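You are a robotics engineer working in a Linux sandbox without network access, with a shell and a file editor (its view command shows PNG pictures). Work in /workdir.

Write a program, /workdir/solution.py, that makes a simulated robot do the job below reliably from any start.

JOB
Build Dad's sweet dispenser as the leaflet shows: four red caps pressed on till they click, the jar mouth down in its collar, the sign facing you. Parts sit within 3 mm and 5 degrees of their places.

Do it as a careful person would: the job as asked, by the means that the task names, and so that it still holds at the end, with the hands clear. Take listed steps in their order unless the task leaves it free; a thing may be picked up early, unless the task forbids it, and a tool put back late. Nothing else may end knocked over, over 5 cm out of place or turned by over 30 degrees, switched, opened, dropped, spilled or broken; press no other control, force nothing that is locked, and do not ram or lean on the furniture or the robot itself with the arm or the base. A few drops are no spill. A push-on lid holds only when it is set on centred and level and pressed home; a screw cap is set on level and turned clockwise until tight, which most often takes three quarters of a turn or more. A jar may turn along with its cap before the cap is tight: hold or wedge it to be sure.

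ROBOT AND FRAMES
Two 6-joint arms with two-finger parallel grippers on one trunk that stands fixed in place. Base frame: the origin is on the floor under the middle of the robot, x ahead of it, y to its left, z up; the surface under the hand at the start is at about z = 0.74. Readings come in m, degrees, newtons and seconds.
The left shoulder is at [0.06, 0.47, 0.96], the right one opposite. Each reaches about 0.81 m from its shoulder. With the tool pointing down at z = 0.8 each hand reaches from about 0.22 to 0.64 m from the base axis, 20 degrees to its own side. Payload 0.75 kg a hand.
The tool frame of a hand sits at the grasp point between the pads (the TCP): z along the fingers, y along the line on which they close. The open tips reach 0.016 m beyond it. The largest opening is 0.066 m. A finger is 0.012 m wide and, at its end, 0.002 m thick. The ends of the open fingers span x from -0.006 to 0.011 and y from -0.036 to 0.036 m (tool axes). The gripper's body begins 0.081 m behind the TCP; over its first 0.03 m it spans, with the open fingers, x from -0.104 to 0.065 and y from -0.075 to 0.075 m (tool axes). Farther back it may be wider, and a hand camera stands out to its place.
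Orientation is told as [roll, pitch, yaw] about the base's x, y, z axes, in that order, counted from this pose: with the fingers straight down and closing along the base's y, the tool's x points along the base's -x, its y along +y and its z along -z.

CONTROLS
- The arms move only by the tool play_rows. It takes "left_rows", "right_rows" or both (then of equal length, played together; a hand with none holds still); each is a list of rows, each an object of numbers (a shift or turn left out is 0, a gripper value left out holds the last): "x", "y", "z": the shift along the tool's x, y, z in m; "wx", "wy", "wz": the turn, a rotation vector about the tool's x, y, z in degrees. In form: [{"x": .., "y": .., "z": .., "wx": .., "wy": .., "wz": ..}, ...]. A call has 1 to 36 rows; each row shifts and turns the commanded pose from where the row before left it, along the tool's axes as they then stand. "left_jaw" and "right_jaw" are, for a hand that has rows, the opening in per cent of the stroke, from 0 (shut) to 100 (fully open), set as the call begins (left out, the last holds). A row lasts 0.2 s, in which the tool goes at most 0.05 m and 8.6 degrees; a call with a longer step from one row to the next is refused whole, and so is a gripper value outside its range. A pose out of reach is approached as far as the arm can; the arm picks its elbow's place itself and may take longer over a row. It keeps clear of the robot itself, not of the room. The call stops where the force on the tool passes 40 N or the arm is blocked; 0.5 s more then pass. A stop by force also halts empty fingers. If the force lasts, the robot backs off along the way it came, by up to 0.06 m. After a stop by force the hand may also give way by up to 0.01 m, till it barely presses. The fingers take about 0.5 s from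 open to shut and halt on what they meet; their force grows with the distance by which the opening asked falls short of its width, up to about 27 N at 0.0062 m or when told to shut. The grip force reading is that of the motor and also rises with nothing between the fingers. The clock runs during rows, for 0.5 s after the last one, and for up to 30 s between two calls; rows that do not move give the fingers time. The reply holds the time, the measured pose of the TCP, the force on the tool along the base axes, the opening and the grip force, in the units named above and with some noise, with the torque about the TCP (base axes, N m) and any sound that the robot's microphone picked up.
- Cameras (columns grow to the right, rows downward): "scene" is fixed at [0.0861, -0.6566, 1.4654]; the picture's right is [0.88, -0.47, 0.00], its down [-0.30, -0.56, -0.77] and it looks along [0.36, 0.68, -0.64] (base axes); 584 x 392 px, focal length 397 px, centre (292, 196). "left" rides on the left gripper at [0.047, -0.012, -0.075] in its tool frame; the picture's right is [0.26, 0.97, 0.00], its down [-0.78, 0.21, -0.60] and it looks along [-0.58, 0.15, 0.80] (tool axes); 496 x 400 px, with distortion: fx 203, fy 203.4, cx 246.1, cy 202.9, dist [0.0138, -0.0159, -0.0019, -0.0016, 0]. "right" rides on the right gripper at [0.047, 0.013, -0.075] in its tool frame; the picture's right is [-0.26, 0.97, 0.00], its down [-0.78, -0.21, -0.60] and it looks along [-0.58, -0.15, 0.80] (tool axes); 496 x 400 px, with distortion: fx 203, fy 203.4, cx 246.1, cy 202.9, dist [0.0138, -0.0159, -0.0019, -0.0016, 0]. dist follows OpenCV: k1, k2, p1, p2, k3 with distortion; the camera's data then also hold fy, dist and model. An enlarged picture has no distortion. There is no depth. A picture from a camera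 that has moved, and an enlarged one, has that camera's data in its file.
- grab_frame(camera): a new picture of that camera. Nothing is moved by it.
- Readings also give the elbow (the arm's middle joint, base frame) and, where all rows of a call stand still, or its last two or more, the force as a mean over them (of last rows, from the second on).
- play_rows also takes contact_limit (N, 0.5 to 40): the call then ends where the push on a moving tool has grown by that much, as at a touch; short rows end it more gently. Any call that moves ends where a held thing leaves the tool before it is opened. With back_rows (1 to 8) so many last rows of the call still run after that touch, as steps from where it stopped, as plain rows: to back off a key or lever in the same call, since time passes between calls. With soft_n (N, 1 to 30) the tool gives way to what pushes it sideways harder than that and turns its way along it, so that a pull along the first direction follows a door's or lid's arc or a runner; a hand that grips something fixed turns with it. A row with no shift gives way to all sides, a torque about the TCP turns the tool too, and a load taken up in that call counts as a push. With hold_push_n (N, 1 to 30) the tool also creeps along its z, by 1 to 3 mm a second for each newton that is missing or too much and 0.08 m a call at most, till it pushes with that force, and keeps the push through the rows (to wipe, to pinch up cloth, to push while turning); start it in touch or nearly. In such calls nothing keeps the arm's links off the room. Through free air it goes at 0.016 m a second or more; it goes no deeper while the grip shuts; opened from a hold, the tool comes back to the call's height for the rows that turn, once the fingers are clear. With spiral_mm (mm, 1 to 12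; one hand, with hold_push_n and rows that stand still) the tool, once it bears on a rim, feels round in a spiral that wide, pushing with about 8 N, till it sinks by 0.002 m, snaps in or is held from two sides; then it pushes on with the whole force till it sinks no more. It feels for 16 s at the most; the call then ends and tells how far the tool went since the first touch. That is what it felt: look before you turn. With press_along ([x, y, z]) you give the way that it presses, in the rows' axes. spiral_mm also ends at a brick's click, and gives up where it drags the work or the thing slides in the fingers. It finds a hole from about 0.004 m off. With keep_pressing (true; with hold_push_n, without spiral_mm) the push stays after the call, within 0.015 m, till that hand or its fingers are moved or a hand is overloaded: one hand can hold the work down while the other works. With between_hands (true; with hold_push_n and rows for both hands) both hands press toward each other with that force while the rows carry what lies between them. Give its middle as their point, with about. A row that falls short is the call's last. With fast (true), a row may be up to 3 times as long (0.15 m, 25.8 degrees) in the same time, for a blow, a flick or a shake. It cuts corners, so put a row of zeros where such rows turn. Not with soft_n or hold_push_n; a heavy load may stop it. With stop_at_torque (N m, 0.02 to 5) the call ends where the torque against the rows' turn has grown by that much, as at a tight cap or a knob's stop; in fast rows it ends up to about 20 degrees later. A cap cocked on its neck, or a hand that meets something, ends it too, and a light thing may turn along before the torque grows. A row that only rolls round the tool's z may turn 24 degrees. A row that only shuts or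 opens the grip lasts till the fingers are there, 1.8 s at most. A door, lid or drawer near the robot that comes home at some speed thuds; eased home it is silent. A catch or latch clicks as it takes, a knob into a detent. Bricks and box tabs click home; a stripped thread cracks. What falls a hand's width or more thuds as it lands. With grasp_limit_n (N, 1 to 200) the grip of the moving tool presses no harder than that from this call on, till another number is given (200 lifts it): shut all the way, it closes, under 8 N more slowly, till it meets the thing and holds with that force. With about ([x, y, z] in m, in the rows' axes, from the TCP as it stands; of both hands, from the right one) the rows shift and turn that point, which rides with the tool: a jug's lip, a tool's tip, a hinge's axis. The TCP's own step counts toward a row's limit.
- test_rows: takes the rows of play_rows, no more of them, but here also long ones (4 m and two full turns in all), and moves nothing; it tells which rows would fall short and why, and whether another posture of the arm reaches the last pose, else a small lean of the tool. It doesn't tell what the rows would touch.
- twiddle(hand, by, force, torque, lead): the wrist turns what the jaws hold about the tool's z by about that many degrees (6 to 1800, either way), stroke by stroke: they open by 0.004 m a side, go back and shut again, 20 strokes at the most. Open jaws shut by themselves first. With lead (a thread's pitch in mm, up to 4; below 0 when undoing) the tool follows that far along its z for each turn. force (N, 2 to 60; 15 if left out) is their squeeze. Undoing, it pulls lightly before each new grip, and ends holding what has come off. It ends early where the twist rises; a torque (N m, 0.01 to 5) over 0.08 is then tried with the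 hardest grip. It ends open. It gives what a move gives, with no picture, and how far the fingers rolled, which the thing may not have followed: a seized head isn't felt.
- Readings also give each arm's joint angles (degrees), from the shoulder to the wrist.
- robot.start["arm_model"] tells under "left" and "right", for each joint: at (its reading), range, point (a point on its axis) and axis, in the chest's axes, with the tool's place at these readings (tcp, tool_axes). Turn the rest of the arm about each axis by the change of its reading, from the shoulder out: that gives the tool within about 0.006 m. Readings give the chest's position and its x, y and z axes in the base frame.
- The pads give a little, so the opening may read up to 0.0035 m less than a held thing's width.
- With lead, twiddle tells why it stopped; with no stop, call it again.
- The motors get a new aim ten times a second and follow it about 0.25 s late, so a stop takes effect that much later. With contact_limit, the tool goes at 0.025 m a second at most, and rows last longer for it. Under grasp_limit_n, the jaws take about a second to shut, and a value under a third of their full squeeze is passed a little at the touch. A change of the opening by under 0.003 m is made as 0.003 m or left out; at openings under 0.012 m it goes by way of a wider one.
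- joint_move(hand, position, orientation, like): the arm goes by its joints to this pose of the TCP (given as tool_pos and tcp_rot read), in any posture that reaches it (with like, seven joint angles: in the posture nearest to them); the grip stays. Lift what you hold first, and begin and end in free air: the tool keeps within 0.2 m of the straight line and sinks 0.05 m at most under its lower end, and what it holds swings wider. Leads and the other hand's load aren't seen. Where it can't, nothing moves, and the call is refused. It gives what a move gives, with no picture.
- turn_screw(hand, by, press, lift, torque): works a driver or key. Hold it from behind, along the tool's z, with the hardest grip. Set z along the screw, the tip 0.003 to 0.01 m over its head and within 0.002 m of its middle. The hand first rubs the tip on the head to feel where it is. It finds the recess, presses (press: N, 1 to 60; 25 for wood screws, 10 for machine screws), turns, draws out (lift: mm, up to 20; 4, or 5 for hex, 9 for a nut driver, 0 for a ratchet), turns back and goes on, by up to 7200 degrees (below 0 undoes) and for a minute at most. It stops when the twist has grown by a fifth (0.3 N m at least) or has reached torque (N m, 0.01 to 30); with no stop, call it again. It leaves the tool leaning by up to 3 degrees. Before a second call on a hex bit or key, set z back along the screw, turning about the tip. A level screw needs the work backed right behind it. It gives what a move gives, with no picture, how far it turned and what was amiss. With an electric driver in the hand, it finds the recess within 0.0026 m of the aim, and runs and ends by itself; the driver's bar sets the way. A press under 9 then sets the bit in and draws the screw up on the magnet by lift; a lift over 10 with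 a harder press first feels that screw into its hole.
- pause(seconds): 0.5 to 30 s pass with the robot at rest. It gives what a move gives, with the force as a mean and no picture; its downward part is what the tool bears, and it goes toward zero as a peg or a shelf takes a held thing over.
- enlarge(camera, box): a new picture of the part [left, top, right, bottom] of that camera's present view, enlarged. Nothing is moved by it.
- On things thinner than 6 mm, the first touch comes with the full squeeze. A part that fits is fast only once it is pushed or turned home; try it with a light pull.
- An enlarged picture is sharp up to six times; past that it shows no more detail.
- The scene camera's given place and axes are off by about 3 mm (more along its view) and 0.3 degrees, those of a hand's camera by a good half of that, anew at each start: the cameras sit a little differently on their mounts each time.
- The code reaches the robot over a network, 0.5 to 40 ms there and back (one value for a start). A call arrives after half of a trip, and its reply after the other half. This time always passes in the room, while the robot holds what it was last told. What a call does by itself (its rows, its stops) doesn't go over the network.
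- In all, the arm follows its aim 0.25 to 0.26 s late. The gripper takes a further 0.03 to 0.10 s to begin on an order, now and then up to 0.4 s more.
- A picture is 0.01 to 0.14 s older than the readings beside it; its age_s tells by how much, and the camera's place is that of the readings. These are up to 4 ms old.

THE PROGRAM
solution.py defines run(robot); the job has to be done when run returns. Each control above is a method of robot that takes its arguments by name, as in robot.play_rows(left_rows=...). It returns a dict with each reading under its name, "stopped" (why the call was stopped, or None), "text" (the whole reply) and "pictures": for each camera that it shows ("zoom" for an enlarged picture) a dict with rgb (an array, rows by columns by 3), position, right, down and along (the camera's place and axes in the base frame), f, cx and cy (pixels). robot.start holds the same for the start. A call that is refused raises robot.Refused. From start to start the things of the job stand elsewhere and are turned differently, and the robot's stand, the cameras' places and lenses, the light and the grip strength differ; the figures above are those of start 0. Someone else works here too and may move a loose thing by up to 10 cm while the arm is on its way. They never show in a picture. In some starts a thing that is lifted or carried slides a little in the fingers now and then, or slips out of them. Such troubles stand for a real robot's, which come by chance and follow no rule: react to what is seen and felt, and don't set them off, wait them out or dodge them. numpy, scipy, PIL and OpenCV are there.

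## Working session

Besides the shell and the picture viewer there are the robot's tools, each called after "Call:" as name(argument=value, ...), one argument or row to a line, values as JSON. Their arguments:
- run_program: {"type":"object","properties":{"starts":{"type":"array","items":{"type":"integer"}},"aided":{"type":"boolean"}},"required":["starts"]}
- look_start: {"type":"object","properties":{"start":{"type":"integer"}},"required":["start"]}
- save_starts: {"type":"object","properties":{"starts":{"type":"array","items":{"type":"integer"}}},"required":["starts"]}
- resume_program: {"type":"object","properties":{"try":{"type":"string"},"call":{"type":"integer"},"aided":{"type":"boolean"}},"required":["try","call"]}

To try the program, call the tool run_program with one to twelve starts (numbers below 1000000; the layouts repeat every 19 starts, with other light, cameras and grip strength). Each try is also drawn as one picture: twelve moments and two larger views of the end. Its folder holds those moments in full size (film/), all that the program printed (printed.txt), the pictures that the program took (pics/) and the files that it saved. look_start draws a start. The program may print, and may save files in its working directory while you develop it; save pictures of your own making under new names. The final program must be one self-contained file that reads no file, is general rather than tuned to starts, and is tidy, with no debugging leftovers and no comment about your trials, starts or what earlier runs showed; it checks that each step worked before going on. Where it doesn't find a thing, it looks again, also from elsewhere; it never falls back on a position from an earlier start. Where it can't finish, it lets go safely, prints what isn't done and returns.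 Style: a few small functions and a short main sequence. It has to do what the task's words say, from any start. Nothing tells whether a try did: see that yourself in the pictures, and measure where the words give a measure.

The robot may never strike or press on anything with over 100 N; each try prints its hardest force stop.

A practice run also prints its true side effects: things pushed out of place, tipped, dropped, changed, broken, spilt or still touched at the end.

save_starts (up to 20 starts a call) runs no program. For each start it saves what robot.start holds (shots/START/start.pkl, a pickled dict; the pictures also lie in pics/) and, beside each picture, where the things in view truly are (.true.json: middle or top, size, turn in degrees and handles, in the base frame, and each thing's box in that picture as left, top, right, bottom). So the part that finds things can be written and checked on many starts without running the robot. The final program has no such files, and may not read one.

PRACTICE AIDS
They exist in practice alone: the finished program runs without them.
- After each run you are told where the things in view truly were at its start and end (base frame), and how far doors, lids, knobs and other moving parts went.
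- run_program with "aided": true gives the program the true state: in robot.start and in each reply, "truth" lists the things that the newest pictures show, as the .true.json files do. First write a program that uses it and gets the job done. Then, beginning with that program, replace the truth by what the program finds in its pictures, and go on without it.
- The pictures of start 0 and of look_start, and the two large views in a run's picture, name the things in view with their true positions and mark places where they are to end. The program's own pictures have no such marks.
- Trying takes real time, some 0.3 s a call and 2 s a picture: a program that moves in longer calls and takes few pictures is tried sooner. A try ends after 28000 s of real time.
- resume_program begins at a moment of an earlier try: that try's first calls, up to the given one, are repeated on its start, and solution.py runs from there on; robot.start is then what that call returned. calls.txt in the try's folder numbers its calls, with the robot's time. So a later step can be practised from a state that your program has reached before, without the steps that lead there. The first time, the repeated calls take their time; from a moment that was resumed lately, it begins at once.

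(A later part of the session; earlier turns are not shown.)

```bash
cd /workdir && cat src/p5_plan.py
```

```text
# ------------------------------------------------------------------------------------ getting about

ROOMY = 18.0


class Bench:
    """The robot's arms and everything that stands before them."""

    def __init__(self, robot):
        self.arms = [Arm(robot, "left"), Arm(robot, "right")]
        self.arms[0].other, self.arms[1].other = self.arms[::-1]
        self.base, self.parts = Thing("base", BASE), leaflet_parts()
        self.trays = [Thing("woodwork tray", WOODWORK_TRAY), Thing("fittings tray", FITTINGS_TRAY)]

    def tray_of(self, part):
        return self.trays[part.kind not in WOODWORK]

    def known(self):
        return [t for t in [self.base] + self.trays + self.parts if t.local is not None]

    def riding(self, root):
        """The base or a tray, and the parts that sit in it."""
        return [t for t in self.known() if root in t.chain()]

    def standing(self, but=()):
        """Shapes and poses of the robot's trunk and of the things that no hand holds."""
        things = [t for t in self.known() if t not in but and all(t is not a.load for a in self.arms)]
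        return [(t.shape, t.pose) for t in things] + [(TRUNK, np.eye(4))]

    def floor(self, points):
        """The height of the surface under each point."""
        heights = np.full(len(points), TABLE)
        for thing, half, top in [(t, (146, 141), TRAY_FLOOR) for t in self.trays] + [(self.base, (100, 85), BASE_THICK)]:
            if thing.local is not None:
                heights[(np.abs(apply(inv(thing.pose), points)[:, :2]) < half).all(1)] = TABLE + top
        return heights

    def upright(self, part):
        """The pose in which a part would stand right under where it is."""
        height = self.floor(part.pose[None, :3, 3])[0] - part.shape.corners[:, 2].min()
        return flat(*part.pose[:2, 3], height, yaw_of(part.pose))

    def seats(self, part):
        """A part's place in the dispenser, in each turn that will do."""
        kind = part.kind
        return [Seat(part.seat @ pose(turn=Z * twin), self.base, kind.depth, HOSTS.get(kind, BASE)) for twin in kind.twins]

    def slots(self, part):
        """The places in a tray's rack that fit a part."""
        tray, yaws = self.tray_of(part), (0, 180) if part.kind is BOARD else (0,)
        return [Seat(flat(*slot, yaw), tray, RACK_DEPTH, tray.kind) for slot in RACK_SLOTS.get(part.kind, []) for yaw in yaws]

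    def level_base(self):
        """Forget the slight tilt and height by which close looks make up for the errors of one posture."""
        self.base.put(flat(*self.base.pose[:2, 3], TABLE + BASE_THICK, yaw_of(self.base.pose)))


def clearance(moving, standing, enough=30.0):
    """The least distance between two lists of (shape, pose), and of the first from the table."""
    least = min([enough] + [apply(A, a.corners)[:, 2].min() - TABLE for a, A in moving])
    for (a, A), (b, B) in itertools.product(moving, standing):
        if least > 0 and norm(apply(A, a.middle) - apply(B, b.middle)) - a.radius - b.radius < least:
            T = inv(A) @ B
            for one, points in ((a, apply(T, b.points)), (b, apply(inv(T), a.points))):
                points = points[norm(points - one.middle) < one.radius + least]
                least = min(least, one.distance(points).min()) if len(points) else least
    return least


def swept(arm, joints):
    """The arm's body and its load at these joint angles."""
    load = [(arm.load.shape, arm.tool_at(joints) @ arm.carried)] if arm.load else []
    return arm.body(joints, arm.gap) + load


def path_is_clear(arm, path, standing, margin):
    for a, b in zip(path, path[1:]):
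        count = int(np.abs(b - a) @ [10, 10, 8, 4, 4, 2] / 30) + 1
        if any(clearance(swept(arm, a + (b - a) * k / count), standing, margin) < margin for k in range(1, count + 1)):
            return False
    return True


def obstacles(bench, arm):
    return bench.standing() + swept(arm.other, arm.other.joints)


def way_out(bench, arm, T):
    """The pose, on a straight line from a tight place, at which the arm and its load have room."""
    standing = obstacles(bench, arm)
    sides = [pose(turn=Z * yaw)[:3, :3] @ unit(Z + 0.5 * X) for yaw in range(0, 360, 45)]
    best = (clearance(swept(arm, arm.solve(T)), standing, ROOMY), T)
    ways, least = [Z, -T[:3, 2]] + sides, 0.8 * best[0] - 0.3
    if best[0] < 0.5:
        ways, least = ways[:1 if arm.load else 2], -np.inf
    ways = [(0.0, way) for way in ways]
    for distance in range(8, 150, 8):
        if best[0] >= ROOMY:
            break
        poses = [(total, way, pose(distance * way) @ T) for total, way in ways]
        tried = [(clearance(swept(arm, arm.solve(P)), standing, ROOMY), total, way, P) for total, way, P in poses if arm.room(P) > 1]
        tried = sorted((t for t in tried if t[0] > least), key=lambda t: -t[0] - t[1])[:3]
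        ways = [(total + room, way) for room, total, way, _ in tried]
        best = max([best] + [(room, P) for room, _, _, P in tried], key=lambda b: b[0])
    return best[1]


def travel(bench, arm, T):
    """Go to a roomy tool pose by the lowest way that keeps clear of everything."""
    ends, standing = [way_out(bench, arm, arm.pose), T], obstacles(bench, arm)
    start, end = [arm.solve(E) for E in ends]
    margin = max(min(clearance(swept(arm, q), standing, ROOMY) for q in (start, end)) - 2, 2)
    for needed in (margin, margin / 2):
        for height in (0, 30, 60, 100, 150, 200, 260):
            level = min(E[2, 3] for E in ends) + height
            vias = [arm.solve(raised(E, level - E[2, 3])) for E in ends if level > E[2, 3]]
            path = [start] + [np.clip(via, JOINT_LOW, JOINT_HIGH) for via in vias] + [end]
            if path_is_clear(arm, path, standing, needed):
                return arm.follow(path, 25 if arm.load else 40)
    raise Stuck("no clear way for the %s arm" % arm.name)


def go_to(bench, arm, T):
    """Go to a tool pose, the last stretch in a straight line if it is a tight place."""
    outside = way_out(bench, arm, T)
    travel(bench, arm, outside)
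    if outside is not T:
        arm.slide(T)


def park(bench, arm):
    T = flat(270, 430 * arm.side, 1120) @ DOWN
    if norm(arm.pose[:3, 3] - T[:3, 3]) > 30:
        travel(bench, arm, T)


def lookout(arm, point, distance, lean, sideways, roll):
    """The tool pose whose camera sees a point past the fingers, leaning towards the shoulder and sideways."""
    away = point - arm.shoulder[:3, 3]
    T = flat(*point, np.degrees(np.arctan2(away[1], away[0]))) @ pose(turn=(sideways, -lean, 0)) @ DOWN
    return T @ pose((0, 0, -distance), Z * roll) @ pose(turn=Y * 16) @ pose(-arm.eye[:3, 3])


def go_and_see(bench, arm, point, distance, lean=15, sideways=0, roll=0):
    """Go to the lookout with the least added lean that the arm reaches; False if there is none."""
    for more in range(0, 45, 5):
        T = lookout(arm, np.asarray(point, float), distance, lean + more, sideways, roll)
        if arm.room(T) > 6 and clearance(arm.body(arm.solve(T), arm.gap), bench.standing()) > 25:
            travel(bench, arm, T)
            return True
    return False


# ------------------------------------------------------------------------------------ calibration

CALIBRATION_VIEWS = [(20, 0, 0), (10, 20, 70), (40, -10, 80), (15, -25, 10), (35, -20, -70), (5, 5, -85), (35, 25, -10)]


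def solve_errors(bench, sightings):
    """Find both arms' errors and the base's place from camera poses seen from the base; gives the misfits."""
    def misfit(values):
        base, rows = flat(*values[:2], TABLE + BASE_THICK, values[2]), []
        for arm, told_joints, seen in sightings:
            errors = values[3:].reshape(2, -1)[bench.arms.index(arm)]
            rows.append(six(inv(arm.camera_for(told_joints, errors)) @ base @ seen) / np.repeat([0.6, 0.13], 3))
        return np.r_[np.ravel(rows), values[3:] / np.tile(Arm.ERROR_SPREAD, 2)]

    guess = np.r_[bench.base.pose[:2, 3], yaw_of(bench.base.pose), bench.arms[0].errors, bench.arms[1].errors]
    values = least_squares(misfit, guess, loss="soft_l1", f_scale=2.0, max_nfev=25).x
    bench.base.put(flat(*values[:2], TABLE + BASE_THICK, values[2]))
    for arm, errors in zip(bench.arms, values[3:].reshape(2, -1)):
        arm.errors = errors
        arm.set_told(arm.told)
    return np.abs(misfit(values)[:6 * len(sightings)]).reshape(-1, 6).max(1)


def spot_base(bench, arm):
    """Find the base from high up, before the arm's errors are known."""
    base, top = bench.base, TABLE + BASE_THICK
    for x, y, roll in ((490, -20, 0), (490, -20, 60), (490, -120, -50), (490, 80, 20)):
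        if go_and_see(bench, arm, (x, y, top), 400, 20, 0, roll):
            view = arm.picture(box(240, 240, 0) + (x, y, top), 1.0)
            turns = [flat(x, y, top, yaw) for yaw in range(0, 360, 6)]
            if best_fit(view, base, rank_poses(view, base, turns, grid(210, 6), 4, 8), (20, 20, 15, 4, 4, 5)) > 0.7:
                return solve_errors(bench, [(arm, view.told_joints, inv(base.pose) @ view.pose)])
            base.local = None
    raise Stuck("the base is not to be seen")


def sight_base(bench, arm, reach):
    """A list with the camera's pose as seen from the base, or an empty one."""
    base, expected = bench.base, bench.base.pose
    view = arm.picture(base.corners, 1.1 + reach / 100)
    turns = [expected @ pose(turn=Z * yaw) for yaw in span(reach / 6, 2.5)]
    score = best_fit(view, base, rank_poses(view, base, turns, grid(reach, 2.5), 3, 3), (20, 20, 20, 5, 5, 5))
    score = min(score, fit([view], [base], {base: (20, 20, 20, 5, 5, 5)}))
    seen = inv(base.pose) @ view.pose
    base.put(expected)
    return [(arm, view.told_joints, seen)] if score > 0.75 else []


def calibrate(bench):
    """Look at the base from several sides with each hand, and work out the errors of the arms' readings."""
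    for arm in bench.arms:
        park(bench, arm)
    spot_base(bench, bench.arms[0])
    sightings = []
    for arm in bench.arms:
        count = 0
        for k, (lean, sideways, roll) in enumerate(CALIBRATION_VIEWS * 2):
            if count < 7 and go_and_see(bench, arm, bench.base.middle, 270 + 4 * k, lean, sideways, roll):
                sightings += sight_base(bench, arm, 50 if count < 2 else 20)
                misfits = solve_errors(bench, sightings) if sightings else []
                if count > 3 and max(misfits) > 4:
                    del sightings[np.argmax(misfits)]
                count = sum(s[0] is arm for s in sightings)
        if count < 5:
            raise Stuck("the %s arm could not be calibrated" % arm.name)
        park(bench, arm)
    return solve_errors(bench, sightings)


# ------------------------------------------------------------------------------------ finding things

STANDING = (6, 6, 0.4, 0.4, 0.4, 6)
NEARLY = (1.5, 1.5, 1, 0.3, 0.3, 1)
AT_REST = (2, 2, 1.5, 0.3, 0.3, 0.5)
WIDE = (18, 13, 10, 7, 5, 3, 2, 1.5, 1.2)
SURE, LIKELY = 0.62, 0.66


def spread_for(view, point, step):
    """How many pixels half a step at this point makes."""
    return max(2.0, 0.6 * step * view.f / apply(inv(view.pose), point)[2])


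def is_taken(bench, thing):
    """Whether a part stands where another one is known to be."""
    return thing in bench.parts and any(t is not thing and t in bench.parts and norm(t.middle - thing.middle) < 11 for t in bench.known())


def shows_most(bench, view, thing):
    whole = thing.shape.outline(apply(inv(thing.pose), view.pose[:3, 3]))
    return len(Edges(view, thing, [t for t in bench.known() if thing not in t.chain()]).ids) > 0.55 * len(whole)


def likeness(bench, views, thing):
    """How well the views bear out a thing where it stands; one view alone does not do."""
    T, scores = thing.pose, []
    for view in views:
        if shows_most(bench, view, thing):
            score = fit([view], [thing], {thing: NEARLY}, bench.known(), (2.5, 2, 1.5, 1.2))
            scores.append(score * min(1.0, 0.5 + view.tinted(thing)))
            thing.put(T)
    return sum(scores) / max(len(scores), 1.6)


def standing_poses(bench, view, thing, centre, reach):
    """The likeliest poses of a thing that stands anywhere within reach of a point."""
    step = np.clip(thing.shape.radius / 8, 2.5, 5)
    shifts = grid(reach, step)
    if thing in bench.parts:
        shifts[:, 2] = bench.floor(shifts + centre) - TABLE
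        shifts = shifts[shifts[:, 0] + centre[0] < bench.tray_of(thing).pose[0, 3] + 165]
        for other in (t for t in bench.parts if t.local is not None and t is not thing):
            shifts = shifts[norm(shifts[:, :2] + centre[:2] - other.middle[:2]) > 14]
    yaws = np.arange(0, 360 / len(thing.kind.twins), 15 if thing.kind.twins is ANY_TURN else 6)
    yaws = span(24, 3) - 90 if thing in bench.trays else yaws
    turns = [flat(*centre[:2], TABLE - thing.shape.corners[:, 2].min(), yaw) for yaw in yaws]
    return rank_poses(view, thing, turns, shifts, spread_for(view, centre, step), 3)


def guesses(bench, views, thing, centre, reach):
    """Lists of (view, pose) to try, each with the likeness it needs: in the rack, where last seen, and anywhere."""
    if thing in bench.parts and bench.tray_of(thing).local is None:
        return
    if thing.kind in RACK_SLOTS:
        yield itertools.product(views, [slot.pose for slot in bench.slots(thing)]), LIKELY - 0.14 * thing.kind.clear
    if thing.local is not None:
        yield itertools.product(views, [thing.pose]), LIKELY
    if thing.kind not in SHEETS:
        yield [(view, T) for view in views for T in standing_poses(bench, view, thing, centre, reach)], LIKELY


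def find(bench, views, thing, centre, reach):
    """Find a thing in the views of a place; False, with its pose as it was, unless they bear one out."""
    before = thing.local, thing.parent
    for tries, needed in guesses(bench, views, thing, centre, reach):
        fitted, scored = [], [(0.0, None)]
        for view, T in tries:
            thing.put(T)
            if not is_taken(bench, thing) and shows_most(bench, view, thing):
                fitted.append((fit([view], [thing], {thing: STANDING}, bench.known()), thing.pose))
        for _, T in sorted(fitted, key=lambda f: -f[0])[:4]:
            thing.put(T)
            scored.append((likeness(bench, views, thing), T))
        score, T = max(scored, key=lambda s: s[0])
        note("  find", thing.name, "%.2f" % score, T is not None and six(T), np.array([s[0] for s in scored]) * 10)
        if score > needed:
            racked = [slot for slot in bench.slots(thing) if norm(six(inv(slot.pose) @ T)) < 7]
            thing.put(*((racked[0].pose, racked[0].parent) if racked else (T,)))
            return True
        thing.local, thing.parent = before
    return False


def views_of(bench, arm, centre, reach):
    """Pictures of a place on the table from three sides."""
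    views = []
    for sideways, roll in ((15, 35), (-15, -35), (0, 85), (0, 0), (0, -85)):
        if len(views) < 3 and go_and_see(bench, arm, centre, 150 + 1.3 * reach, 12, sideways * arm.side, roll * arm.side):
            views.append(arm.picture(rod(reach, 0, 40, centre), 1.0))
    return views


def find_at(bench, centre, reach, things):
    """Look for things round a point; gives those that are not there."""
    arm = min(bench.arms, key=lambda arm: (arm.load is not None, -arm.side * centre[1]))
    park(bench, arm.other)
    views = views_of(bench, arm, np.r_[centre[:2], TABLE], reach)
    return [thing for thing in things if not find(bench, views, thing, np.r_[centre[:2], TABLE], reach)]


def search(bench, thing):
    """Look for a thing where it was last seen, and then all over the bench."""
    middle = np.mean([tray.pose[:3, 3] for tray in bench.trays], axis=0)
    near = (bench.tray_of(thing) if thing.local is None else thing).middle
    places = [middle + (x, y, 0) for y in (0, 200, -200, 400, -400) for x in (-80, 80)]
    for place in [near] + sorted(places, key=lambda place: norm(place - near)):
        if not find_at(bench, place, 225 if thing is bench.base else 140, [thing]):
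            return
    raise Stuck("the %s is not to be found" % thing.name, thing)


def survey(bench):
    """Find the trays, the loose parts on them and the base."""
    middle = np.r_[np.mean([t.pose[:2, 3] for t in bench.known() if t not in bench.parts], axis=0), TABLE]
    taken = bench.riding(bench.base) + [arm.load for arm in bench.arms]
    for tray, kinds, side in zip(bench.trays, (WOODWORK, FITTINGS), (1, -1)):
        parts = [part for kind in kinds for part in bench.parts if part.kind is kind and part not in taken]
        for shift in ((-15, 0, 0), (-60, -50 * side, 0), (-15, 60 * side, 0)):
            find_at(bench, (middle + (-50, 290 * side, 0) if tray.local is None else tray.middle) + shift, 225, [tray] + parts)
            parts = [part for part in parts if part.local is None]
            if tray.local is not None and not parts:
                break
        if tray.local is None:
            raise Stuck("the %s is not to be found" % tray.name)
    find_at(bench, np.mean([tray.middle for tray in bench.trays], axis=0), 225, [bench.base])


def look_again(bench, arm, thing, reach=14):
    """Refine a standing thing's pose from where the arm is; False if it is not there."""
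    T, view = thing.pose, arm.picture(np.vstack([thing.corners + d for d in box(reach, reach, 0)]))
    if thing.kind.clear and thing.parent in bench.trays:
        return align(bench, view, thing.parent, thing.parent, AT_REST)
    turns = [T] if thing.kind.twins is ANY_TURN else [pose(T[:3, 3], Z * yaw) @ pose(-T[:3, 3]) @ T for yaw in span(reach, 3.5)]
    poses = [T] + rank_poses(view, thing, turns, grid(reach, 1.5), spread_for(view, thing.middle, 1.5), 2)
    score = best_fit(view, thing, poses, STANDING, bench.known())
    note("  look", thing.name, score * 10, six(inv(T) @ thing.pose))
    if score < SURE:
        thing.put(T, thing.parent)
    return score >= SURE


def align(bench, view, root, node, spreads):
    """Move a node until a view shows the base or a tray, with what sits in it, in place; False if it is not seen."""
    results = [(SURE, node.local)]
    for blurs in (WIDE[3:], WIDE):
        if max(score for score, _ in results) < 0.85:
            node.local = results[0][1]
            things = [t for t in bench.riding(root) if not t.kind.clear]
            results.append((fit([view], things, {node: spreads}, bench.known(), blurs), node.local))
    score, node.local = max(results, key=lambda result: result[0])
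    note("  align", np.array([r[0] for r in results[1:]]) * 10, six(inv(results[0][1]) @ node.local))
    return score > SURE
```

```bash
cd /workdir && cat src/p7_job.py src/p8_main.py
```

```text
# ------------------------------------------------------------------------------------ handling

ASKEW = (3, 3, 3, 0.5, 0.5, 0.5)
SETTLED = (1.5, 1.5, 2, 2, 2, 2)
HOME = 2.5


def note(*words):
    pass


def draw_back(arm, distance):
    arm.slide(backed(arm.pose, distance), 25)


def reach_in(arm, tool, away):
    """Go down the tool's axis to a pose, correcting on the way; draws back if something is in the way."""
    for distance, allowed in ((max(away / 2, 16), 12), (7, 11), (0, 9), (0, 7), (0, 4.5)):
        if norm(six(inv(backed(tool, distance)) @ arm.pose)[:3]) > (1.3 if allowed > 5 else 3):
            arm.slide(backed(tool, distance), free=False)
            if (arm.pose - arm.bound_for)[2, 3] > allowed:
                draw_back(arm, away - distance + 10)
                raise Stuck("something is in the way of the %s hand" % arm.name)
            arm.learn()


def grasp(bench, arm, thing, grip, gap):
    """Look at a thing from close by, and close the fingers on it."""
    planned, tool = thing.pose, thing.pose @ grip.tool
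    away = stand_off(thing, planned, tool)
    park(bench, arm.other)
    if arm.gap < FULL_GAP - 3:
        arm.jaw(FULL_GAP)
    go_to(bench, arm, backed(tool, away))
    if not look_again(bench, arm, thing):
        raise Stuck("the %s is not where it was" % thing.name, thing)
    if norm(thing.corners - apply(planned, thing.shape.corners)).max() > 9:
        raise Stuck("the %s does not stand as planned" % thing.name)
    if gap < FULL_GAP:
        arm.jaw(gap)
    reach_in(arm, thing.pose @ grip.tool, away)
    note("grasp", thing.name, six(inv(thing.pose @ grip.tool) @ arm.pose))
    arm.jaw(0)
    note(" gap", arm.gap, grip.width, (arm.pose - arm.bound_for)[:3, 3])
    if not grip.width - 3.7 < arm.gap < grip.width + 3:
        arm.jaw(gap)
        draw_back(arm, away)
        raise Stuck("the fingers missed the %s" % thing.name)


def pick(bench, arm, part, grip):
    """Take a part and lift it out of where it stands."""
    part.grips_tried.append(grip.tool)
    grasp(bench, arm, part, grip, min(FULL_GAP, grip.width + 16))
    along_pads = six(pose(-PAD) @ inv(arm.pose) @ part.pose @ grip.tool @ pose(PAD)) * [1, 0, 1, 0, 1, 0]
    arm.hold.local, part.local, part.parent = pose(PAD) @ from_six(along_pads), pose(-PAD) @ inv(grip.tool), arm.hold
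    arm.load, arm.grip, arm.sounds, arm.goal = part, grip, [], arm.told_joints
    arm.slide(raised(arm.pose, 35), 8)


def post_watcher(bench, arm, seat):
    """Bring the other hand to where its camera sees the held part go into a seat, if there is such a place."""
    part, watcher, tool = arm.load, arm.other, seat.handover @ inv(arm.carried)
    points = apply(raised(seat.pose, seat.depth + 4), part.shape.points[part.shape.points[:, 2].argsort()[::3]])
    foot, weights = points[:len(points) // 4].mean(0), np.linspace(1, 0.2, len(points))
    ways = (tool, backed(tool, 90), raised(tool, seat.depth - seat.glide + HOVER), arm.pose)
    busy = bench.standing() + [shape for T in ways for shape in arm.body(arm.solve(T), FULL_GAP)]
    covers = [(t.shape, t.pose) for t in bench.known() if not t.kind.clear and t is not part] + arm.body(arm.solve(ways[2]), arm.gap)
    options, own_sight = [], foot - (tool @ arm.eye)[:3, 3]
    for distance, lean, sideways in itertools.product((240, 300, 380), (25, 40, 55), span(45, 15)):
        T = lookout(watcher, foot, distance, lean, sideways, 0)
        if watcher.room(T) > 5:
            eye = (T @ watcher.eye)[:3, 3]
            hidden = np.any([shape.hides(apply(inv(P), eye), apply(inv(P), points)) for shape, P in covers], axis=0)
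            crossing = np.sin(np.radians(angle(foot - eye, own_sight)))
            options.append((np.average(hidden, weights=weights) - crossing + distance / 1000, T))
    for _, T in sorted(options, key=lambda option: option[0]):
        if clearance(watcher.body(watcher.solve(T), watcher.gap), busy) >= 30:
            travel(bench, watcher, T)
            watcher.watching = True
            return


def look_at_seat(bench, arm, part, seat):
    """Pictures of a part and its seat from this hand and from its watcher, aligned with what bears the seat."""
    around = apply(seat.pose, part.shape.corners + 15 * np.sign(part.shape.corners) * [1, 1, 0])
    own, *others = [hand.picture(np.vstack([part.corners, around]), 1.25) for hand in (arm, arm.other) if hand is arm or hand.watching]
    seen = align(bench, own, seat.parent, seat.parent, AT_REST)
    others = [view for view in others if align(bench, view, seat.parent, view, ASKEW)]
    if not seen and not others:
        raise Stuck("the %s is not where it was" % seat.parent.name, seat.parent)
    return [own] + others


def in_hand(arm):
    """How freely a held part may have moved: along the pads rather than across them, and a sheet most of all."""
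    return {arm.hold: (3, 0.5, 3, 0.15, 3, 0.15) if arm.load.kind in SHEETS else (3, 1, 3, 1, 3, 1)}


def find_in_hand(bench, arm, views):
    """Fit the held part; where it has slid or turned between the pads, search for it there."""
    part, before = arm.load, arm.hold.local
    results = [(fit(views, [part], in_hand(arm), bench.known()), arm.hold.local)]
    if results[0][0] < 0.8:
        turns = [arm.pose @ before @ pose(turn=Y * turn) @ part.local for turn in span(24, 3)]
        shifts = grid(13, 1.3)[:, [0, 2, 1]] @ arm.pose[:3, :3].T
        for T in [T for view in views for T in rank_poses(view, part, turns, shifts, spread_for(view, part.middle, 1.3), 3)]:
            arm.hold.put(T @ inv(part.local), arm)
            results.append((fit(views, [part], in_hand(arm), bench.known()) - 0.08, arm.hold.local))
    score, arm.hold.local = max(results, key=lambda result: result[0])
    note("  in hand", np.array([r[0] for r in results]) * 10, six(inv(before) @ arm.hold.local))
    if score < 0.35:
        arm.hold.local = before
        raise Stuck("the %s is not seen in the hand" % part.name)


def fit_to_host(bench, views, part, seat, loose):
    """Fit a part together with the things that make its seat."""
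    hosts = [t for t in bench.riding(seat.parent) if t.kind is seat.host]
    loose = {**loose, seat.parent: NEARLY, **{view: NEARLY[:5] + (0.3,) for view in views[1:]}}
    return fit(views, [part] + hosts, loose, bench.known())


def rise(part, seat):
    """How far the highest corner of a part is over its place in a seat."""
    return (part.corners - apply(seat.pose, part.shape.corners))[:, 2].max()


def watch(bench, arm, seat):
    """Refine the poses of the held part and of its seat from pictures; gives the part's rise."""
    part, before = arm.load, arm.hold.local
    views = look_at_seat(bench, arm, part, seat)
    find_in_hand(bench, arm, views)
    score = fit_to_host(bench, views, part, seat, in_hand(arm))
    note(" watch", len(views), score * 10, six(inv(before) @ arm.hold.local), "at", six(inv(seat.pose) @ part.pose), "rise", rise(part, seat))
    return rise(part, seat)


def lower(arm, target, height, free=True):
    """Bring the held part to a height over a pose."""
    arm.slide(raised(target, height) @ inv(arm.carried), 8, free)
    note("  lower %.1f" % height, six(inv(target) @ arm.load.pose))


def sweeps(arm, wide):
    """A pattern of shifts, one a row: fast along the line on which the fingers close, and slowly across it."""
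    rows = int(6 * np.ceil(1.4 * wide)) or 2
    k, closing = np.arange(1, rows + 1), unit(arm.pose[:2, 1])
    return wide * (np.outer(np.sin(k * np.pi / 3), closing) + np.outer(0.7 * np.sin(2 * np.pi * k / rows), closing[::-1] * [-1, 1]))


def let_down(arm, target, rim, end, widest=3.0):
    """Let the held part down to a height over a pose, keeping it in line, and most slowly at the rim of its seat.

    Where it stalls it is pressed lightly and swept about, ever wider, till it sinks or that is given up.
    """
    part, aimed, slack = arm.load, np.inf, 11.0
    for _ in range(40):
        miss = np.r_[(target - part.pose)[:3, 3], six(target @ inv(part.pose))[3:]]
        height, inside = -miss[2], -miss[2] < rim - 3
        taken_up = np.clip(height - aimed, 0, slack) if height > rim + 1.5 else 0
        aimed, slack = min(aimed + taken_up, height), slack - taken_up
        pressed = height - aimed
        note("  creep %.1f" % aimed, six(inv(target) @ part.pose))
        if height < end or arm.clicked or pressed > (10 if inside and height > HOME else 4):
            return
        drop = np.clip(max((aimed - rim - 1) / 2, min(rim - height - 1, (aimed - end) / 2, 6 - pressed)), 0.8, 5)
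        wide = min((pressed + 0.5) / (1 + inside), widest) if pressed > 0.7 and height > HOME else 0
        step = np.r_[0.7 * miss[:2], -drop, np.clip(0.5 * miss[3:5], -0.3, 0.3), 0.7 * miss[5]]
        arm.creep(apply(part.pose, Z * part.shape.corners[:, 2].min()), step, sweeps(arm, wide), inside and height > 8)
        aimed -= drop


def press_till_click(arm, point, most):
    """Push a point of the tool straight down, harder and harder, till a cap clicks or the tool slips past it."""
    aim = start = arm.pose
    try:
        for force in range(4, most, 3):
            if arm.clicked or (start - arm.pose)[2, 3] > 8:
                break
            arm.press(aim, apply(arm.pose, point), -force * Z)
            aim = pose(0.5 * (start - arm.pose)[:3, 3] * [1, 1, 0]) @ aim
            note("  press", force, (arm.pose - start)[:3, 3], arm.reply[arm.name + "_contact_force"])
    except Stuck as trouble:
        print(trouble)
    arm.relax()


def tamp(bench, arm, cap, seat):
    """Press a cap home with the shut fingertips, where it was too tight for the grip on its sides."""
    for _ in range(3):
        inspect(bench, arm, cap, seat)
        tip = TIP + X * np.clip(-25 * arm.pose[2, 0], -4, 4)
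        tool = pose(apply(cap.pose, 16 * Z) - apply(arm.pose, tip)) @ arm.pose
        arm.jaw(0)
        for height in (16, 9, 5, 3):
            arm.slide(raised(tool, height), 8)
        arm.slide(raised(tool, -1), 8, False)
        press_till_click(arm, tip, 36)
        arm.slide(raised(arm.pose, 25))
        arm.jaw(FULL_GAP)
        if arm.clicked:
            return
    if not arm.sounds:
        cap.put(cap.pose)
        raise Stuck("the %s does not click" % cap.name)


def insert(bench, arm, seat):
    """Line the held part up over a seat and let it in; where it stays on the rim, lift it and try again."""
    part, rim = arm.load, seat.depth
    travel(bench, arm, way_out(bench, arm, raised(seat.pose, rim + HOVER) @ inv(arm.carried)))
    post_watcher(bench, arm, seat)
    watch(bench, arm, seat)
    for attempt in range(6):
        lower(arm, seat.pose, rim + 12, attempt == 0)
        watch(bench, arm, seat)
        tool = raised(seat.handover, 3) @ inv(arm.carried)
        if arm.room(tool) < 0 or clearance(arm.body(arm.solve(tool), arm.gap), bench.standing()) < 0:
            break
        let_down(arm, seat.pose, rim, max(rim - 3.5, 1), 2.5 + attempt / 2)
        if arm.clicked or watch(bench, arm, seat) < max(rim - 1, HOME):
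            let_down(arm, seat.pose, rim, seat.glide + 1)
            if arm.clicked or watch(bench, arm, seat) < 4 + 1.3 * seat.glide:
                return
        arm.relax()
        arm.slide(raised(arm.pose, max(rim + 3 - rise(part, seat), 4)), 8, False)
    lower(arm, seat.pose, rim + HOVER, False)
    raise Stuck("the %s does not go in" % part.name)


def set_down(bench, arm, target):
    """Put the held part down on a free spot and let go."""
    part = arm.load
    go_to(bench, arm, raised(target, HOVER) @ inv(arm.carried))
    find_in_hand(bench, arm, [arm.picture(part.corners, 1.4)])
    lower(arm, target, 12)
    let_down(arm, target, 0, -4, 0)
    release(bench, arm, bench.upright(part))


def release(bench, arm, T, parent=None):
    """Let go of the part, which comes to rest at T, opening as wide as there is room for, and draw back."""
    part, gaps = arm.load, np.minimum(arm.gap + np.array([24, 18, 13]), FULL_GAP)
    arm.relax()
    arm.jaw(next((gap for gap in gaps if clearance(arm.fingers(raised(arm.pose, 4), gap), bench.standing()) > 2.5), arm.gap + 8))
    part.put(T, parent)
    arm.load, arm.goal = None, arm.told_joints
    draw_back(arm, stand_off(part, T, arm.pose))
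    arm.jaw(FULL_GAP)


def inspect(bench, arm, part, seat):
    """Look whether a part that was let go of sits right down in its seat; if not, it counts as loose again."""
    part.put(seat.pose)
    views, results = look_at_seat(bench, arm, part, seat), []
    for height in np.arange(0, seat.depth + 6, 3.0):
        part.put(raised(seat.pose, height))
        results.append((fit(views, [part], {part: SETTLED}, bench.known()) - 0.08 * (height > 0), part.pose))
        if results[0][0] > 0.8:
            break
    score, T = max(results, key=lambda result: result[0])
    off = six(inv(seat.pose) @ T)
    note("inspect", part.name, np.array([r[0] for r in results]) * 10, off)
    part.put(T)
    if score < 0.5 - 0.15 * part.kind.clear:
        raise Stuck("the %s is not in its place" % part.name, part)
    if norm(off[:3]) > 3.5 or norm(off[3:5]) > 5:
        raise Stuck("the %s does not sit right" % part.name)
    part.put(seat.pose, seat.parent)


def install(bench, part):
    """Take a part to its seat, by way of another spot if it needs another grip there."""
    for moves in range(4):
        bench.level_base()
        if part.local is None:
            search(bench, part)
        move = plan_move(bench, part, moves == 0)
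        arm, seat = move.arm, move.seat
        note("plan", part.name, move.arm.name, bool(seat and seat.parent is bench.base), "%.1f" % move.cost, six(move.grip.tool))
        if arm.load is None:
            pick(bench, arm, part, move.grip)
        if seat is None:
            set_down(bench, arm, move.target)
            continue
        insert(bench, arm, seat)
        if part.kind is CAP:
            press_till_click(arm, arm.carried[:3, 3], 17)
        release(bench, arm, seat.pose, seat.parent)
        if not arm.clicked:
            (tamp if part.kind is CAP else inspect)(bench, arm, part, seat)
        if seat.parent is bench.base:
            return
    raise Stuck("no grip takes the %s to its place" % part.name)


# ------------------------------------------------------------------------------------ the base


def plan_drag(bench, target):
    """The move that takes the base as far as may be towards a pose. Only the land between the mortises turns it."""
    base = bench.base
    for share in (1, 0.7, 0.4, 0.2):
        end, best = between(base.pose, target, share), Move(np.inf)
        grips = [g for g in all_grips(base) if g.width > 20 or abs(yaw_of(inv(base.pose) @ end)) < 4]
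        for arm in bench.arms:
            smooth = [g for g in grips if all(strain(arm, [between(base.pose, end, s) @ g.tool for s in (a, a + 0.34)]) < np.inf
                                              for a in (0, 0.33, 0.66))]
            for grip in smooth:
                grip.rank = 0 if grip.width > 20 else 10
            move = best_move([arm], Station(bench, base, [base.pose], 0, 12), Station(bench, base, [end], 0, 12), smooth, best.cost)
            best = move if move.arm else best
        if best.arm:
            return best
    raise Stuck("the base is out of reach")


def drag(bench, move):
    """Grip the base and slide it to a pose in short steps; the command runs ahead by as much as the arm trails."""
    arm, base, gap, turns = move.arm, bench.base, move.grip.width + 12, move.grip.width > 20
    grasp(bench, arm, base, move.grip, gap)
    start, command = base.pose, arm.pose
    count = int(max(norm((move.target - start)[:2, 3]) / 20, abs(yaw_of(inv(start) @ move.target)) / 12)) + 1
    for k in range(1, count + 6):
        before, way = arm.pose, between(start, move.target, min(k / count, 1))
        miss, turn = (way - base.pose)[:3, 3] * [1, 1, 0], turns * yaw_of(inv(base.pose) @ way)
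        if k > count and norm(miss) < 5 and abs(turn) < 2.5:
            break
        about = base.pose[:3, 3] + (command - arm.pose)[:3, 3]
        command = pose(about + 0.8 * miss, Z * 0.8 * turn) @ pose(-about) @ command
        if norm((command - arm.pose)[:3, 3]) > 100 or arm.room(command) < -6:
            break
        arm.slide(command, 8, False)
        guess = arm.pose @ inv(before) @ base.pose
        base.put(flat(*guess[:2, 3], base.pose[2, 3], yaw_of(guess)))
        seen = k % 2 or look_again(bench, arm, base, 21)
        note(" drag", seen, six(base.pose), miss, turn, (arm.pose - command)[:3, 3], arm.gap)
        if not seen:
            break
    arm.relax()
    arm.jaw(gap)
    arm.goal = arm.told_joints
    draw_back(arm, 60)
    arm.jaw(FULL_GAP)
    if not look_again(bench, arm, base, 21):
        raise Stuck("the base is not where it was", base)


def bring_base(bench):
    """Slide the base to the front of the mat, where both hands reach it, with its front to the robot."""
    for _ in range(8):
        goal, middle = base_goal(bench)
        (x, y), turn = bench.base.pose[:2, 3], wrap(yaw_of(goal) - yaw_of(bench.base.pose))
        if norm(goal[:2, 3] - (x, y)) < 14 and abs(turn) < 5:
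            return
        if abs(turn) > 20:
            centred = abs(y - middle) < 8 and x < goal[0, 3] + 40
            goal = flat(goal[0, 3] + 10, middle, goal[2, 3], yaw_of(bench.base.pose) + centred * np.clip(turn, -100, 100))
        move = plan_drag(bench, goal)
        note("plan drag", move.arm.name, move.cost, move.grip.width, six(move.grip.tool), six(move.target))
        drag(bench, move)
    raise Stuck("the base does not get to its place")


# ------------------------------------------------------------------------------------ the job


def free_hands(bench):
    """After a mishap, take both hands up and away; gives the parts that have fallen from them."""
    fallen = []
    for arm in sorted(bench.arms, key=lambda a: a.pose[2, 3]):
        part = arm.load
        if part and arm.clicked:
            release(bench, arm, bench.seats(part)[0].pose, bench.base)
        elif part and arm.gap < arm.grip.width - 3.7:
            part.put(bench.upright(part))
            arm.load = None
            fallen.append(part)
        arm.relax()
        if arm.load is None and arm.gap < FULL_GAP - 3:
            arm.jaw(arm.gap + 10)
        arm.slide(way_out(bench, arm, arm.pose), 8)
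        park(bench, arm)
        if arm.load is None:
            arm.jaw(FULL_GAP)
    return fallen


def persist(bench, step, *parts):
    """Do a step; after a mishap, look where things are now and try again."""
    trouble = None
    for attempt in range(6):
        try:
            if trouble:
                lost = free_hands(bench) + [t for t in [trouble.thing] if t]
                if attempt == 3:
                    survey(bench)
                for thing in lost:
                    search(bench, thing)
            return None if parts and parts[0].parent is bench.base else step(bench, *parts)
        except Stuck as stuck:
            note("STUCK", stuck)
            trouble = stuck
    raise trouble


def run(robot):
    bench = Bench(robot)
    try:
        calibrate(bench)
        survey(bench)
        persist(bench, bring_base)
        for part in bench.parts:
            persist(bench, install, part)
    except Stuck as trouble:
        print("Stopped:", trouble)
    free_hands(bench)
```

```bash
cd /workdir && cat dev/heldtest.py dev/plantest.py dev/full.py res.sh build.py dev/drysol.py dev/harness.py sm.py
```

```text
from plantest import *
rng=np.random.default_rng(0)
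for s in map(int,sys.argv[1:]):
    b=layout(s); b.base.put(base_goal(b)[0]); print(s,b.base.pose[:2,3].round(),end=' '); t0=time.time()
    for p in b.parts:
        if p.local is None: print('?',end=' '); p.put(b.base.pose@p.seat,b.base); continue
        out=p.name[:2]+p.name[-1]+':'
        for k in range(5):
            try: m=plan_move(b,p,False)
            except Stuck: out+='STUCK'; break
            a,g=m.arm,m.grip; out+='%s%.0f'%(a.name[0].upper(),m.cost)
            if a.load is None and k==0:
                a.set_told(p.pose@g.tool); a.gap=g.width; a.load,a.grip=p,g
                a.hold.local=pose(PAD)@from_six(rng.normal(size=6)*[2,.5,2,.5,5,.5]); p.local,p.parent=pose(-PAD)@inv(g.tool),a.hold
                try: m=plan_move(b,p,True); out+='>%.0f'%m.cost
                except Stuck: out+='>STUCK'; a.load=None; break
            a.load=None
            final=m.seat and m.seat.parent is b.base; p.put(*((m.seat.pose,m.seat.parent) if m.seat else (b.upright(p) if 0 else m.target,)))
            if not m.seat: p.put(b.upright(p))
            if final: break
            out+=','
        p.put(b.base.pose@p.seat,b.base); print(out,end=' ')
    print('%.0fs'%(time.time()-t0),flush=True)
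import sys,json; sys.path.insert(0,'/workdir/dev')
from truthy import *
from dry import Fake
def layout(s):
    b=Bench(Fake(s)); T={}
    for c in('scene','left','right'):
        for t in json.load(open(f'/workdir/shots/{s}/pics/000_{c}.true.json'))['things']: T[t['name'],tuple(t['centre'])]=t
    ts=true_things(T.values())
    for th in [b.base]+b.trays+b.parts:
        m=[t for t in ts if t.kind is th.kind]
        if m: m.sort(key=lambda t:t.pose[1,3]); th.put(m[0].pose); ts.remove(m[0])
    if b.trays[1].local is None:
        p=[p for p in b.parts if p.kind in (SIGN,PANEL,PANE) and p.local is not None][0]; b.trays[1].put(p.pose@pose(-np.array(RACK_SLOTS[p.kind][0])))
    if b.trays[0].local is None: b.trays[0].put(pose((0,580,0))@b.trays[1].pose)
    for k,p in enumerate(b.parts[1:3]):
        p.put(b.trays[0].pose@pose(RACK_SLOTS[BOARD][1-k]))
    for p in b.parts:
        for sl in b.slots(p):
            if p.local is not None and p.parent is None and norm(six(inv(sl.pose)@p.pose))<12: p.put(sl.pose,sl.parent)
    return b
if __name__=='__main__':
  for s in map(int,sys.argv[1:]):
    b=layout(s); b.base.put(base_goal(b)[0]); print(s,b.base.pose[:2,3].round(),end=' '); t0=time.time()
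    for p in b.parts:
        if p.local is None: print('?',end=' '); p.put(b.base.pose@p.seat,b.base); continue
        for k in range(3):
            try: m=plan_move(b,p); arm,g,final,cost=m.arm,m.grip,bool(m.seat and m.seat.parent is b.base),m.cost
            except Stuck as e: print(p.name[:5],'STUCK',end=' '); p.put(b.base.pose@p.seat,b.base); break
            print('%s%s:%s%+d/%.0f/e%.0f,%.0f'%(p.name[:2]+p.name[-1],'' if final else '*',arm.name[0].upper(),np.degrees(np.arcsin(-g.tool[2,0])).round(),cost,arm.solve(p.pose@g.tool)[2],arm.solve(m.target@g.tool)[2]),end=' ')
            p.put(*((m.seat.pose,m.seat.parent) if m.seat else (m.target,)))
            if final: break
    print('%.0fs'%(time.time()-t0))
import sys; sys.path.insert(0,'/workdir/dev')
from harness import *
RESUME=None
def run(robot):
    R=Rec(robot)
    try:
        if RESUME: b=load_state(R,*RESUME); install_hooks(R,b)
        else:
            b=Bench(R); install_hooks(R,b)
            log(calibrate(b)); survey(b); save_state('survey')
        if len(b.riding(b.base))==1: persist(b,bring_base); save_state('base')
        for p in b.parts:
            if p.parent is not b.base: persist(b,install,p); save_state(p.name.replace(' ','_'))
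            elif p.parent is b.base: p.local=min([p.seat@pose(turn=Z*t) for t in p.kind.twins],key=lambda T:np.abs(T-p.local).sum())
        free_hands(b); log('DONE')
    except Exception: log(traceback.format_exc()); print(traceback.format_exc()[-120:])
    CUR['flush']()
#!/bin/bash
# res.sh RUNDIR TAG : make solution.py resume from that state; prints the call number
S=${1##*start}; sed "s#^RESUME=None#RESUME=(\"/workdir/runs/$1/state_$2.pkl\",$S)#" dev/full.py > solution.py; grep "== state $2 " runs/$1/log.txt
import glob,sys
src=''.join(open(f).read()+('\n' if i<0 else '') for i,f in enumerate(sorted(glob.glob('/workdir/src/p*.py'))))
open('/workdir/dev/core.py','w').write(src)
if 'final' in sys.argv: open('/workdir/solution.py','w').write(src)
print(src.count('\n'),'lines')
# runs solution.py's run() on the fake robot with vision stubbed, to catch crashes before using the simulator
import sys,os; sys.path.insert(0,'/workdir/dev'); sys.path.insert(0,'/workdir'); os.makedirs('/tmp/dry',exist_ok=True); os.chdir('/tmp/dry'); open('log.txt','w'); open('moves.txt','w')
from dry import *
import harness
F=Fake(1); F.r['text']=''; F.w=10
ls=harness.load_state
def load_state(R,fn,start):
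    real=R.start; R.start={}; b=ls(R,fn,start); R.start=real
    for a in b.arms:
        h=a.name; F.T[h]=a.shoulder@frames(a.command)[-1]; F.q[h]=a.told_joints; F.M[h]=a.told; F.r[h+'_finger_gap']=a.gap/1000; F.a[h].mount=a.mount
    F.play_rows(); return b
harness.load_state=load_state
g0=core.grasp
def grasp(bench,arm,thing,grip,gap): F.w=grip.width; return g0(bench,arm,thing,grip,gap)
core.grasp=grasp; pr=F.play_rows
def play(**k):
    for h in('left','right'):
        if k.get(h+'_jaw')==0: F.r[h+'_finger_gap']=F.w/1000; del k[h+'_jaw']
    return pr(**k)
F.play_rows=play
import solution
pc=core.press_till_click
def ptc(a,p,m): pc(a,p,m); a.sounds=["snap"]*(m>10)
core.press_till_click=ptc
bf=core.best_fit; core.best_fit=lambda v,t,*a,**k:(t.put(flat(553,0,770,-90)) if t.kind is BASE and t.local is None else 0,.9)[1]
core.fit=lambda views,things,loose,others=(),*a,**k:.9
solution.run(F); os.system('tail -12 log.txt')
import pickle,time,os,sys,traceback
import numpy as np, cv2
import core
from core import *
np.set_printoptions(precision=1,suppress=True,linewidth=200)
class Rec:
    def __init__(s,robot):
        s.robot=robot; s.start=robot.start; s.Refused=robot.Refused; s.n=0; s.truth={}; s.note(robot.start); s.log=[]
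    def note(s,r):
        tr=r.get('truth')
        if tr: s.truth=tr['things'] if isinstance(tr,dict) else tr
    def __getattr__(s,n):
        if n.startswith('__'): raise AttributeError(n)
        def f(**k):
            r=getattr(s.robot,n)(**k); s.n+=1; s.note(r); return r
        return f
_log=None
def log(*a):
    global _log
    if _log is None or _log.name!=os.path.abspath('log.txt'): _log=open(os.path.abspath('log.txt'),'a')
    print(*a,file=_log,flush=True)
def overlay(view,things,others=None,scale=1):
    im=cv2.resize(np.clip(255*(view.rgb/255.)**.8,0,255).astype('u1'),None,fx=scale,fy=scale,interpolation=cv2.INTER_CUBIC)
    for t in things:
        e=Edges(view,t,others or things)
        if len(e.ids)<5: continue
        e.measure(1.2)
        for p,a in zip(e.pixels,e.support): cv2.circle(im,tuple(np.round((p+0.5)*scale*16-8).astype(int)),9,(0,255,0) if a>0.5 else (255,0,255),-1,cv2.LINE_AA,4)
    return im
# ---- logging of notes, views, checkpoints
VIEWS=[]; CUR={}
def install_hooks(R,b,keep=True):
    os.makedirs('v',exist_ok=True); CUR.update(R=R,b=b,view=None)
    def flush():
        while VIEWS:
            v=VIEWS.pop(); ts=[]
            for t in b.known():
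                n=Thing(t.name,t.kind); n.put(CUR['poses'].get(t.name,t.pose)); ts.append(n)
            cv2.imwrite('v/%03d.jpg'%v.n,np.hstack([np.clip(255*(v.rgb/255.)**.8,0,255).astype('u1'),overlay(v,ts)])[...,::-1],[1,92])
            if keep: pickle.dump(dict(tag=str(v.n),arm=v.hand,rgb=v.rgb,f=v.f,centre=v.centre,pose=v.pose,fingers=[T for _,T in v.fingers],other=[T for _,T in v.other_arm],truth=v.truth,tool=v.tool,gap=v.gap,prior=v.prior,post={t.name:t.pose for t in ts},load=v.load),open('v/%03d.pkl'%v.n,'wb'))
    CUR['flush']=flush; CUR['poses']={}
    if not hasattr(Arm,'_pic'): Arm._pic,Arm._play=Arm.picture,Arm.play
    def pic(a,*x,**k):
        v=Arm._pic(a,*x,**k); v.n,v.hand,v.truth,v.tool,v.gap=R.n,a.name,R.truth,a.pose,a.gap; v.prior={t.name:t.pose for t in b.known()}; v.load=a.load and a.load.name; VIEWS.append(v); return v
    def play(a,*x,**k):
        flush(); p0=a.pose
        try: Arm._play(a,*x,**k)
        finally:
            g=a.bound_for; print('#%d %s rows %d want'%(R.n,a.name[0],len(x[0])),(g-p0)[:3,3],'miss',(a.pose-g)[:3,3],'dq',a.told_joints-a.goal,'lag',a.command-a.told_joints,'h',''.join('-0+'[int(h)+1] for h in a.heading),'droop',a.droop,'slack',a.slack[:3],'gap %.1f'%a.gap,'F',np.array(a.reply[a.name+'_contact_force']),k or '',file=open('moves.txt','a'))
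        extra=[l for l in a.reply['text'].split('\n') if not l.startswith(('time','left','right','chest','stops so far'))]
        if any(extra): log('#%d TEXT'%R.n,*extra)
    Arm.picture,Arm.play=pic,play
    core.note=lambda *a:log('#%d'%R.n,*[np.round(x,1) if isinstance(x,(float,np.floating)) else x for x in a])
def save_state(tag):
    R,b=CUR['R'],CUR['b']; CUR['flush'](); nodes=[b.base]+b.trays+b.parts+b.arms+[a.hold for a in b.arms]
    st=dict(n=R.n,nodes=[(n.local,nodes.index(n.parent) if n.parent else None) for n in nodes],arms=[(a.errors,(a.command,a.droop,a.goal,a.heading,a.slack),a.mount,{k:v for k,v in a.lens.items()},nodes.index(a.load) if a.load else None,a.told,a.gap) for a in b.arms])
    pickle.dump(st,open('state_%s.pkl'%tag,'wb')); log('== state',tag,'call',R.n,'time',b.arms[0].reply['time'],b.arms[1].reply['time'],'cpu %.0f'%time.process_time())
def load_state(R,fn,start):
    st=pickle.load(open(fn,'rb')); R.n=st['n']; real=R.start; R.start=pickle.load(open(f'/workdir/shots/{start%19}/start.pkl','rb')); b=Bench(R); R.start=real
    nodes=[b.base]+b.trays+b.parts+b.arms+[a.hold for a in b.arms]
    for n,(l,p) in zip(nodes,st['nodes']): n.local,n.parent=l,None if p is None else nodes[p]
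    for a,(e,aim,m,lens,ld,told,gap) in zip(b.arms,st['arms']):
        a.errors,(a.command,a.droop,a.goal,a.heading,a.slack),a.mount,a.lens,a.load,a.gap=e,(*aim,SLACK)[:5],m,lens,None if ld is None else nodes[ld],gap; a.set_told(told)
        if 'left_tool_pos' in real: a.read(real)
    for p in b.parts:
        if p.parent is None and p.local is not None:
            for s in b.slots(p):
                if norm(six(inv(s.pose)@p.pose))<9: p.put(s.pose,s.parent); break
    return b
# sm.py NNN : one line per start: part=tries(letters), troubles
import sys,glob,re
for d in sorted(glob.glob('runs/%s_*'%sys.argv[1])):
    out=[]; 
    try: L=open(d+'/log.txt').read().split('\n')
    except OSError: continue
    for i,l in enumerate(L):
        w=l.split()
        if ' plan drag' in l: out.append('drag'+w[3][0].upper())
        elif ' plan ' in l:
            m=re.search(r'plan (.*) (left|right) (True|False) ([\d.]+)',l); n=m.group(1); out.append(' %s%s%s%s'%(n[:2]+n[-1],w[0],m.group(2)[0].upper(),'' if m.group(3)=='True' else '*'))
        elif re.search(r'  lower ',l): out.append('v')
        elif 'STUCK' in l: out.append(' <%s %s>'%(w[0],' '.join(x for x in w[2:] if x!='the')[:60]))
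        elif 'TEXT' in l: out.append('{%s}'%l.split('TEXT')[1].strip().replace('heard: ','')[:50])
        elif ' watch ' in l:
            v=[float(x) for x in re.search(r'\[(.*?)\]',l).group(1).split()]
            if max(map(abs,v[:3]))>4.5 or max(map(abs,v[3:]))>6: out.append('(slid %s %.0f,%.0f)'%(w[0],max(map(abs,v[:3])),max(map(abs,v[3:]))))
        elif l.startswith('DONE'): out.append(' DONE')
        elif 'Error' in l or l.startswith('core.Stuck'): out.append(' !!'+l[:90])
    print(d[5:],''.join(out))
```

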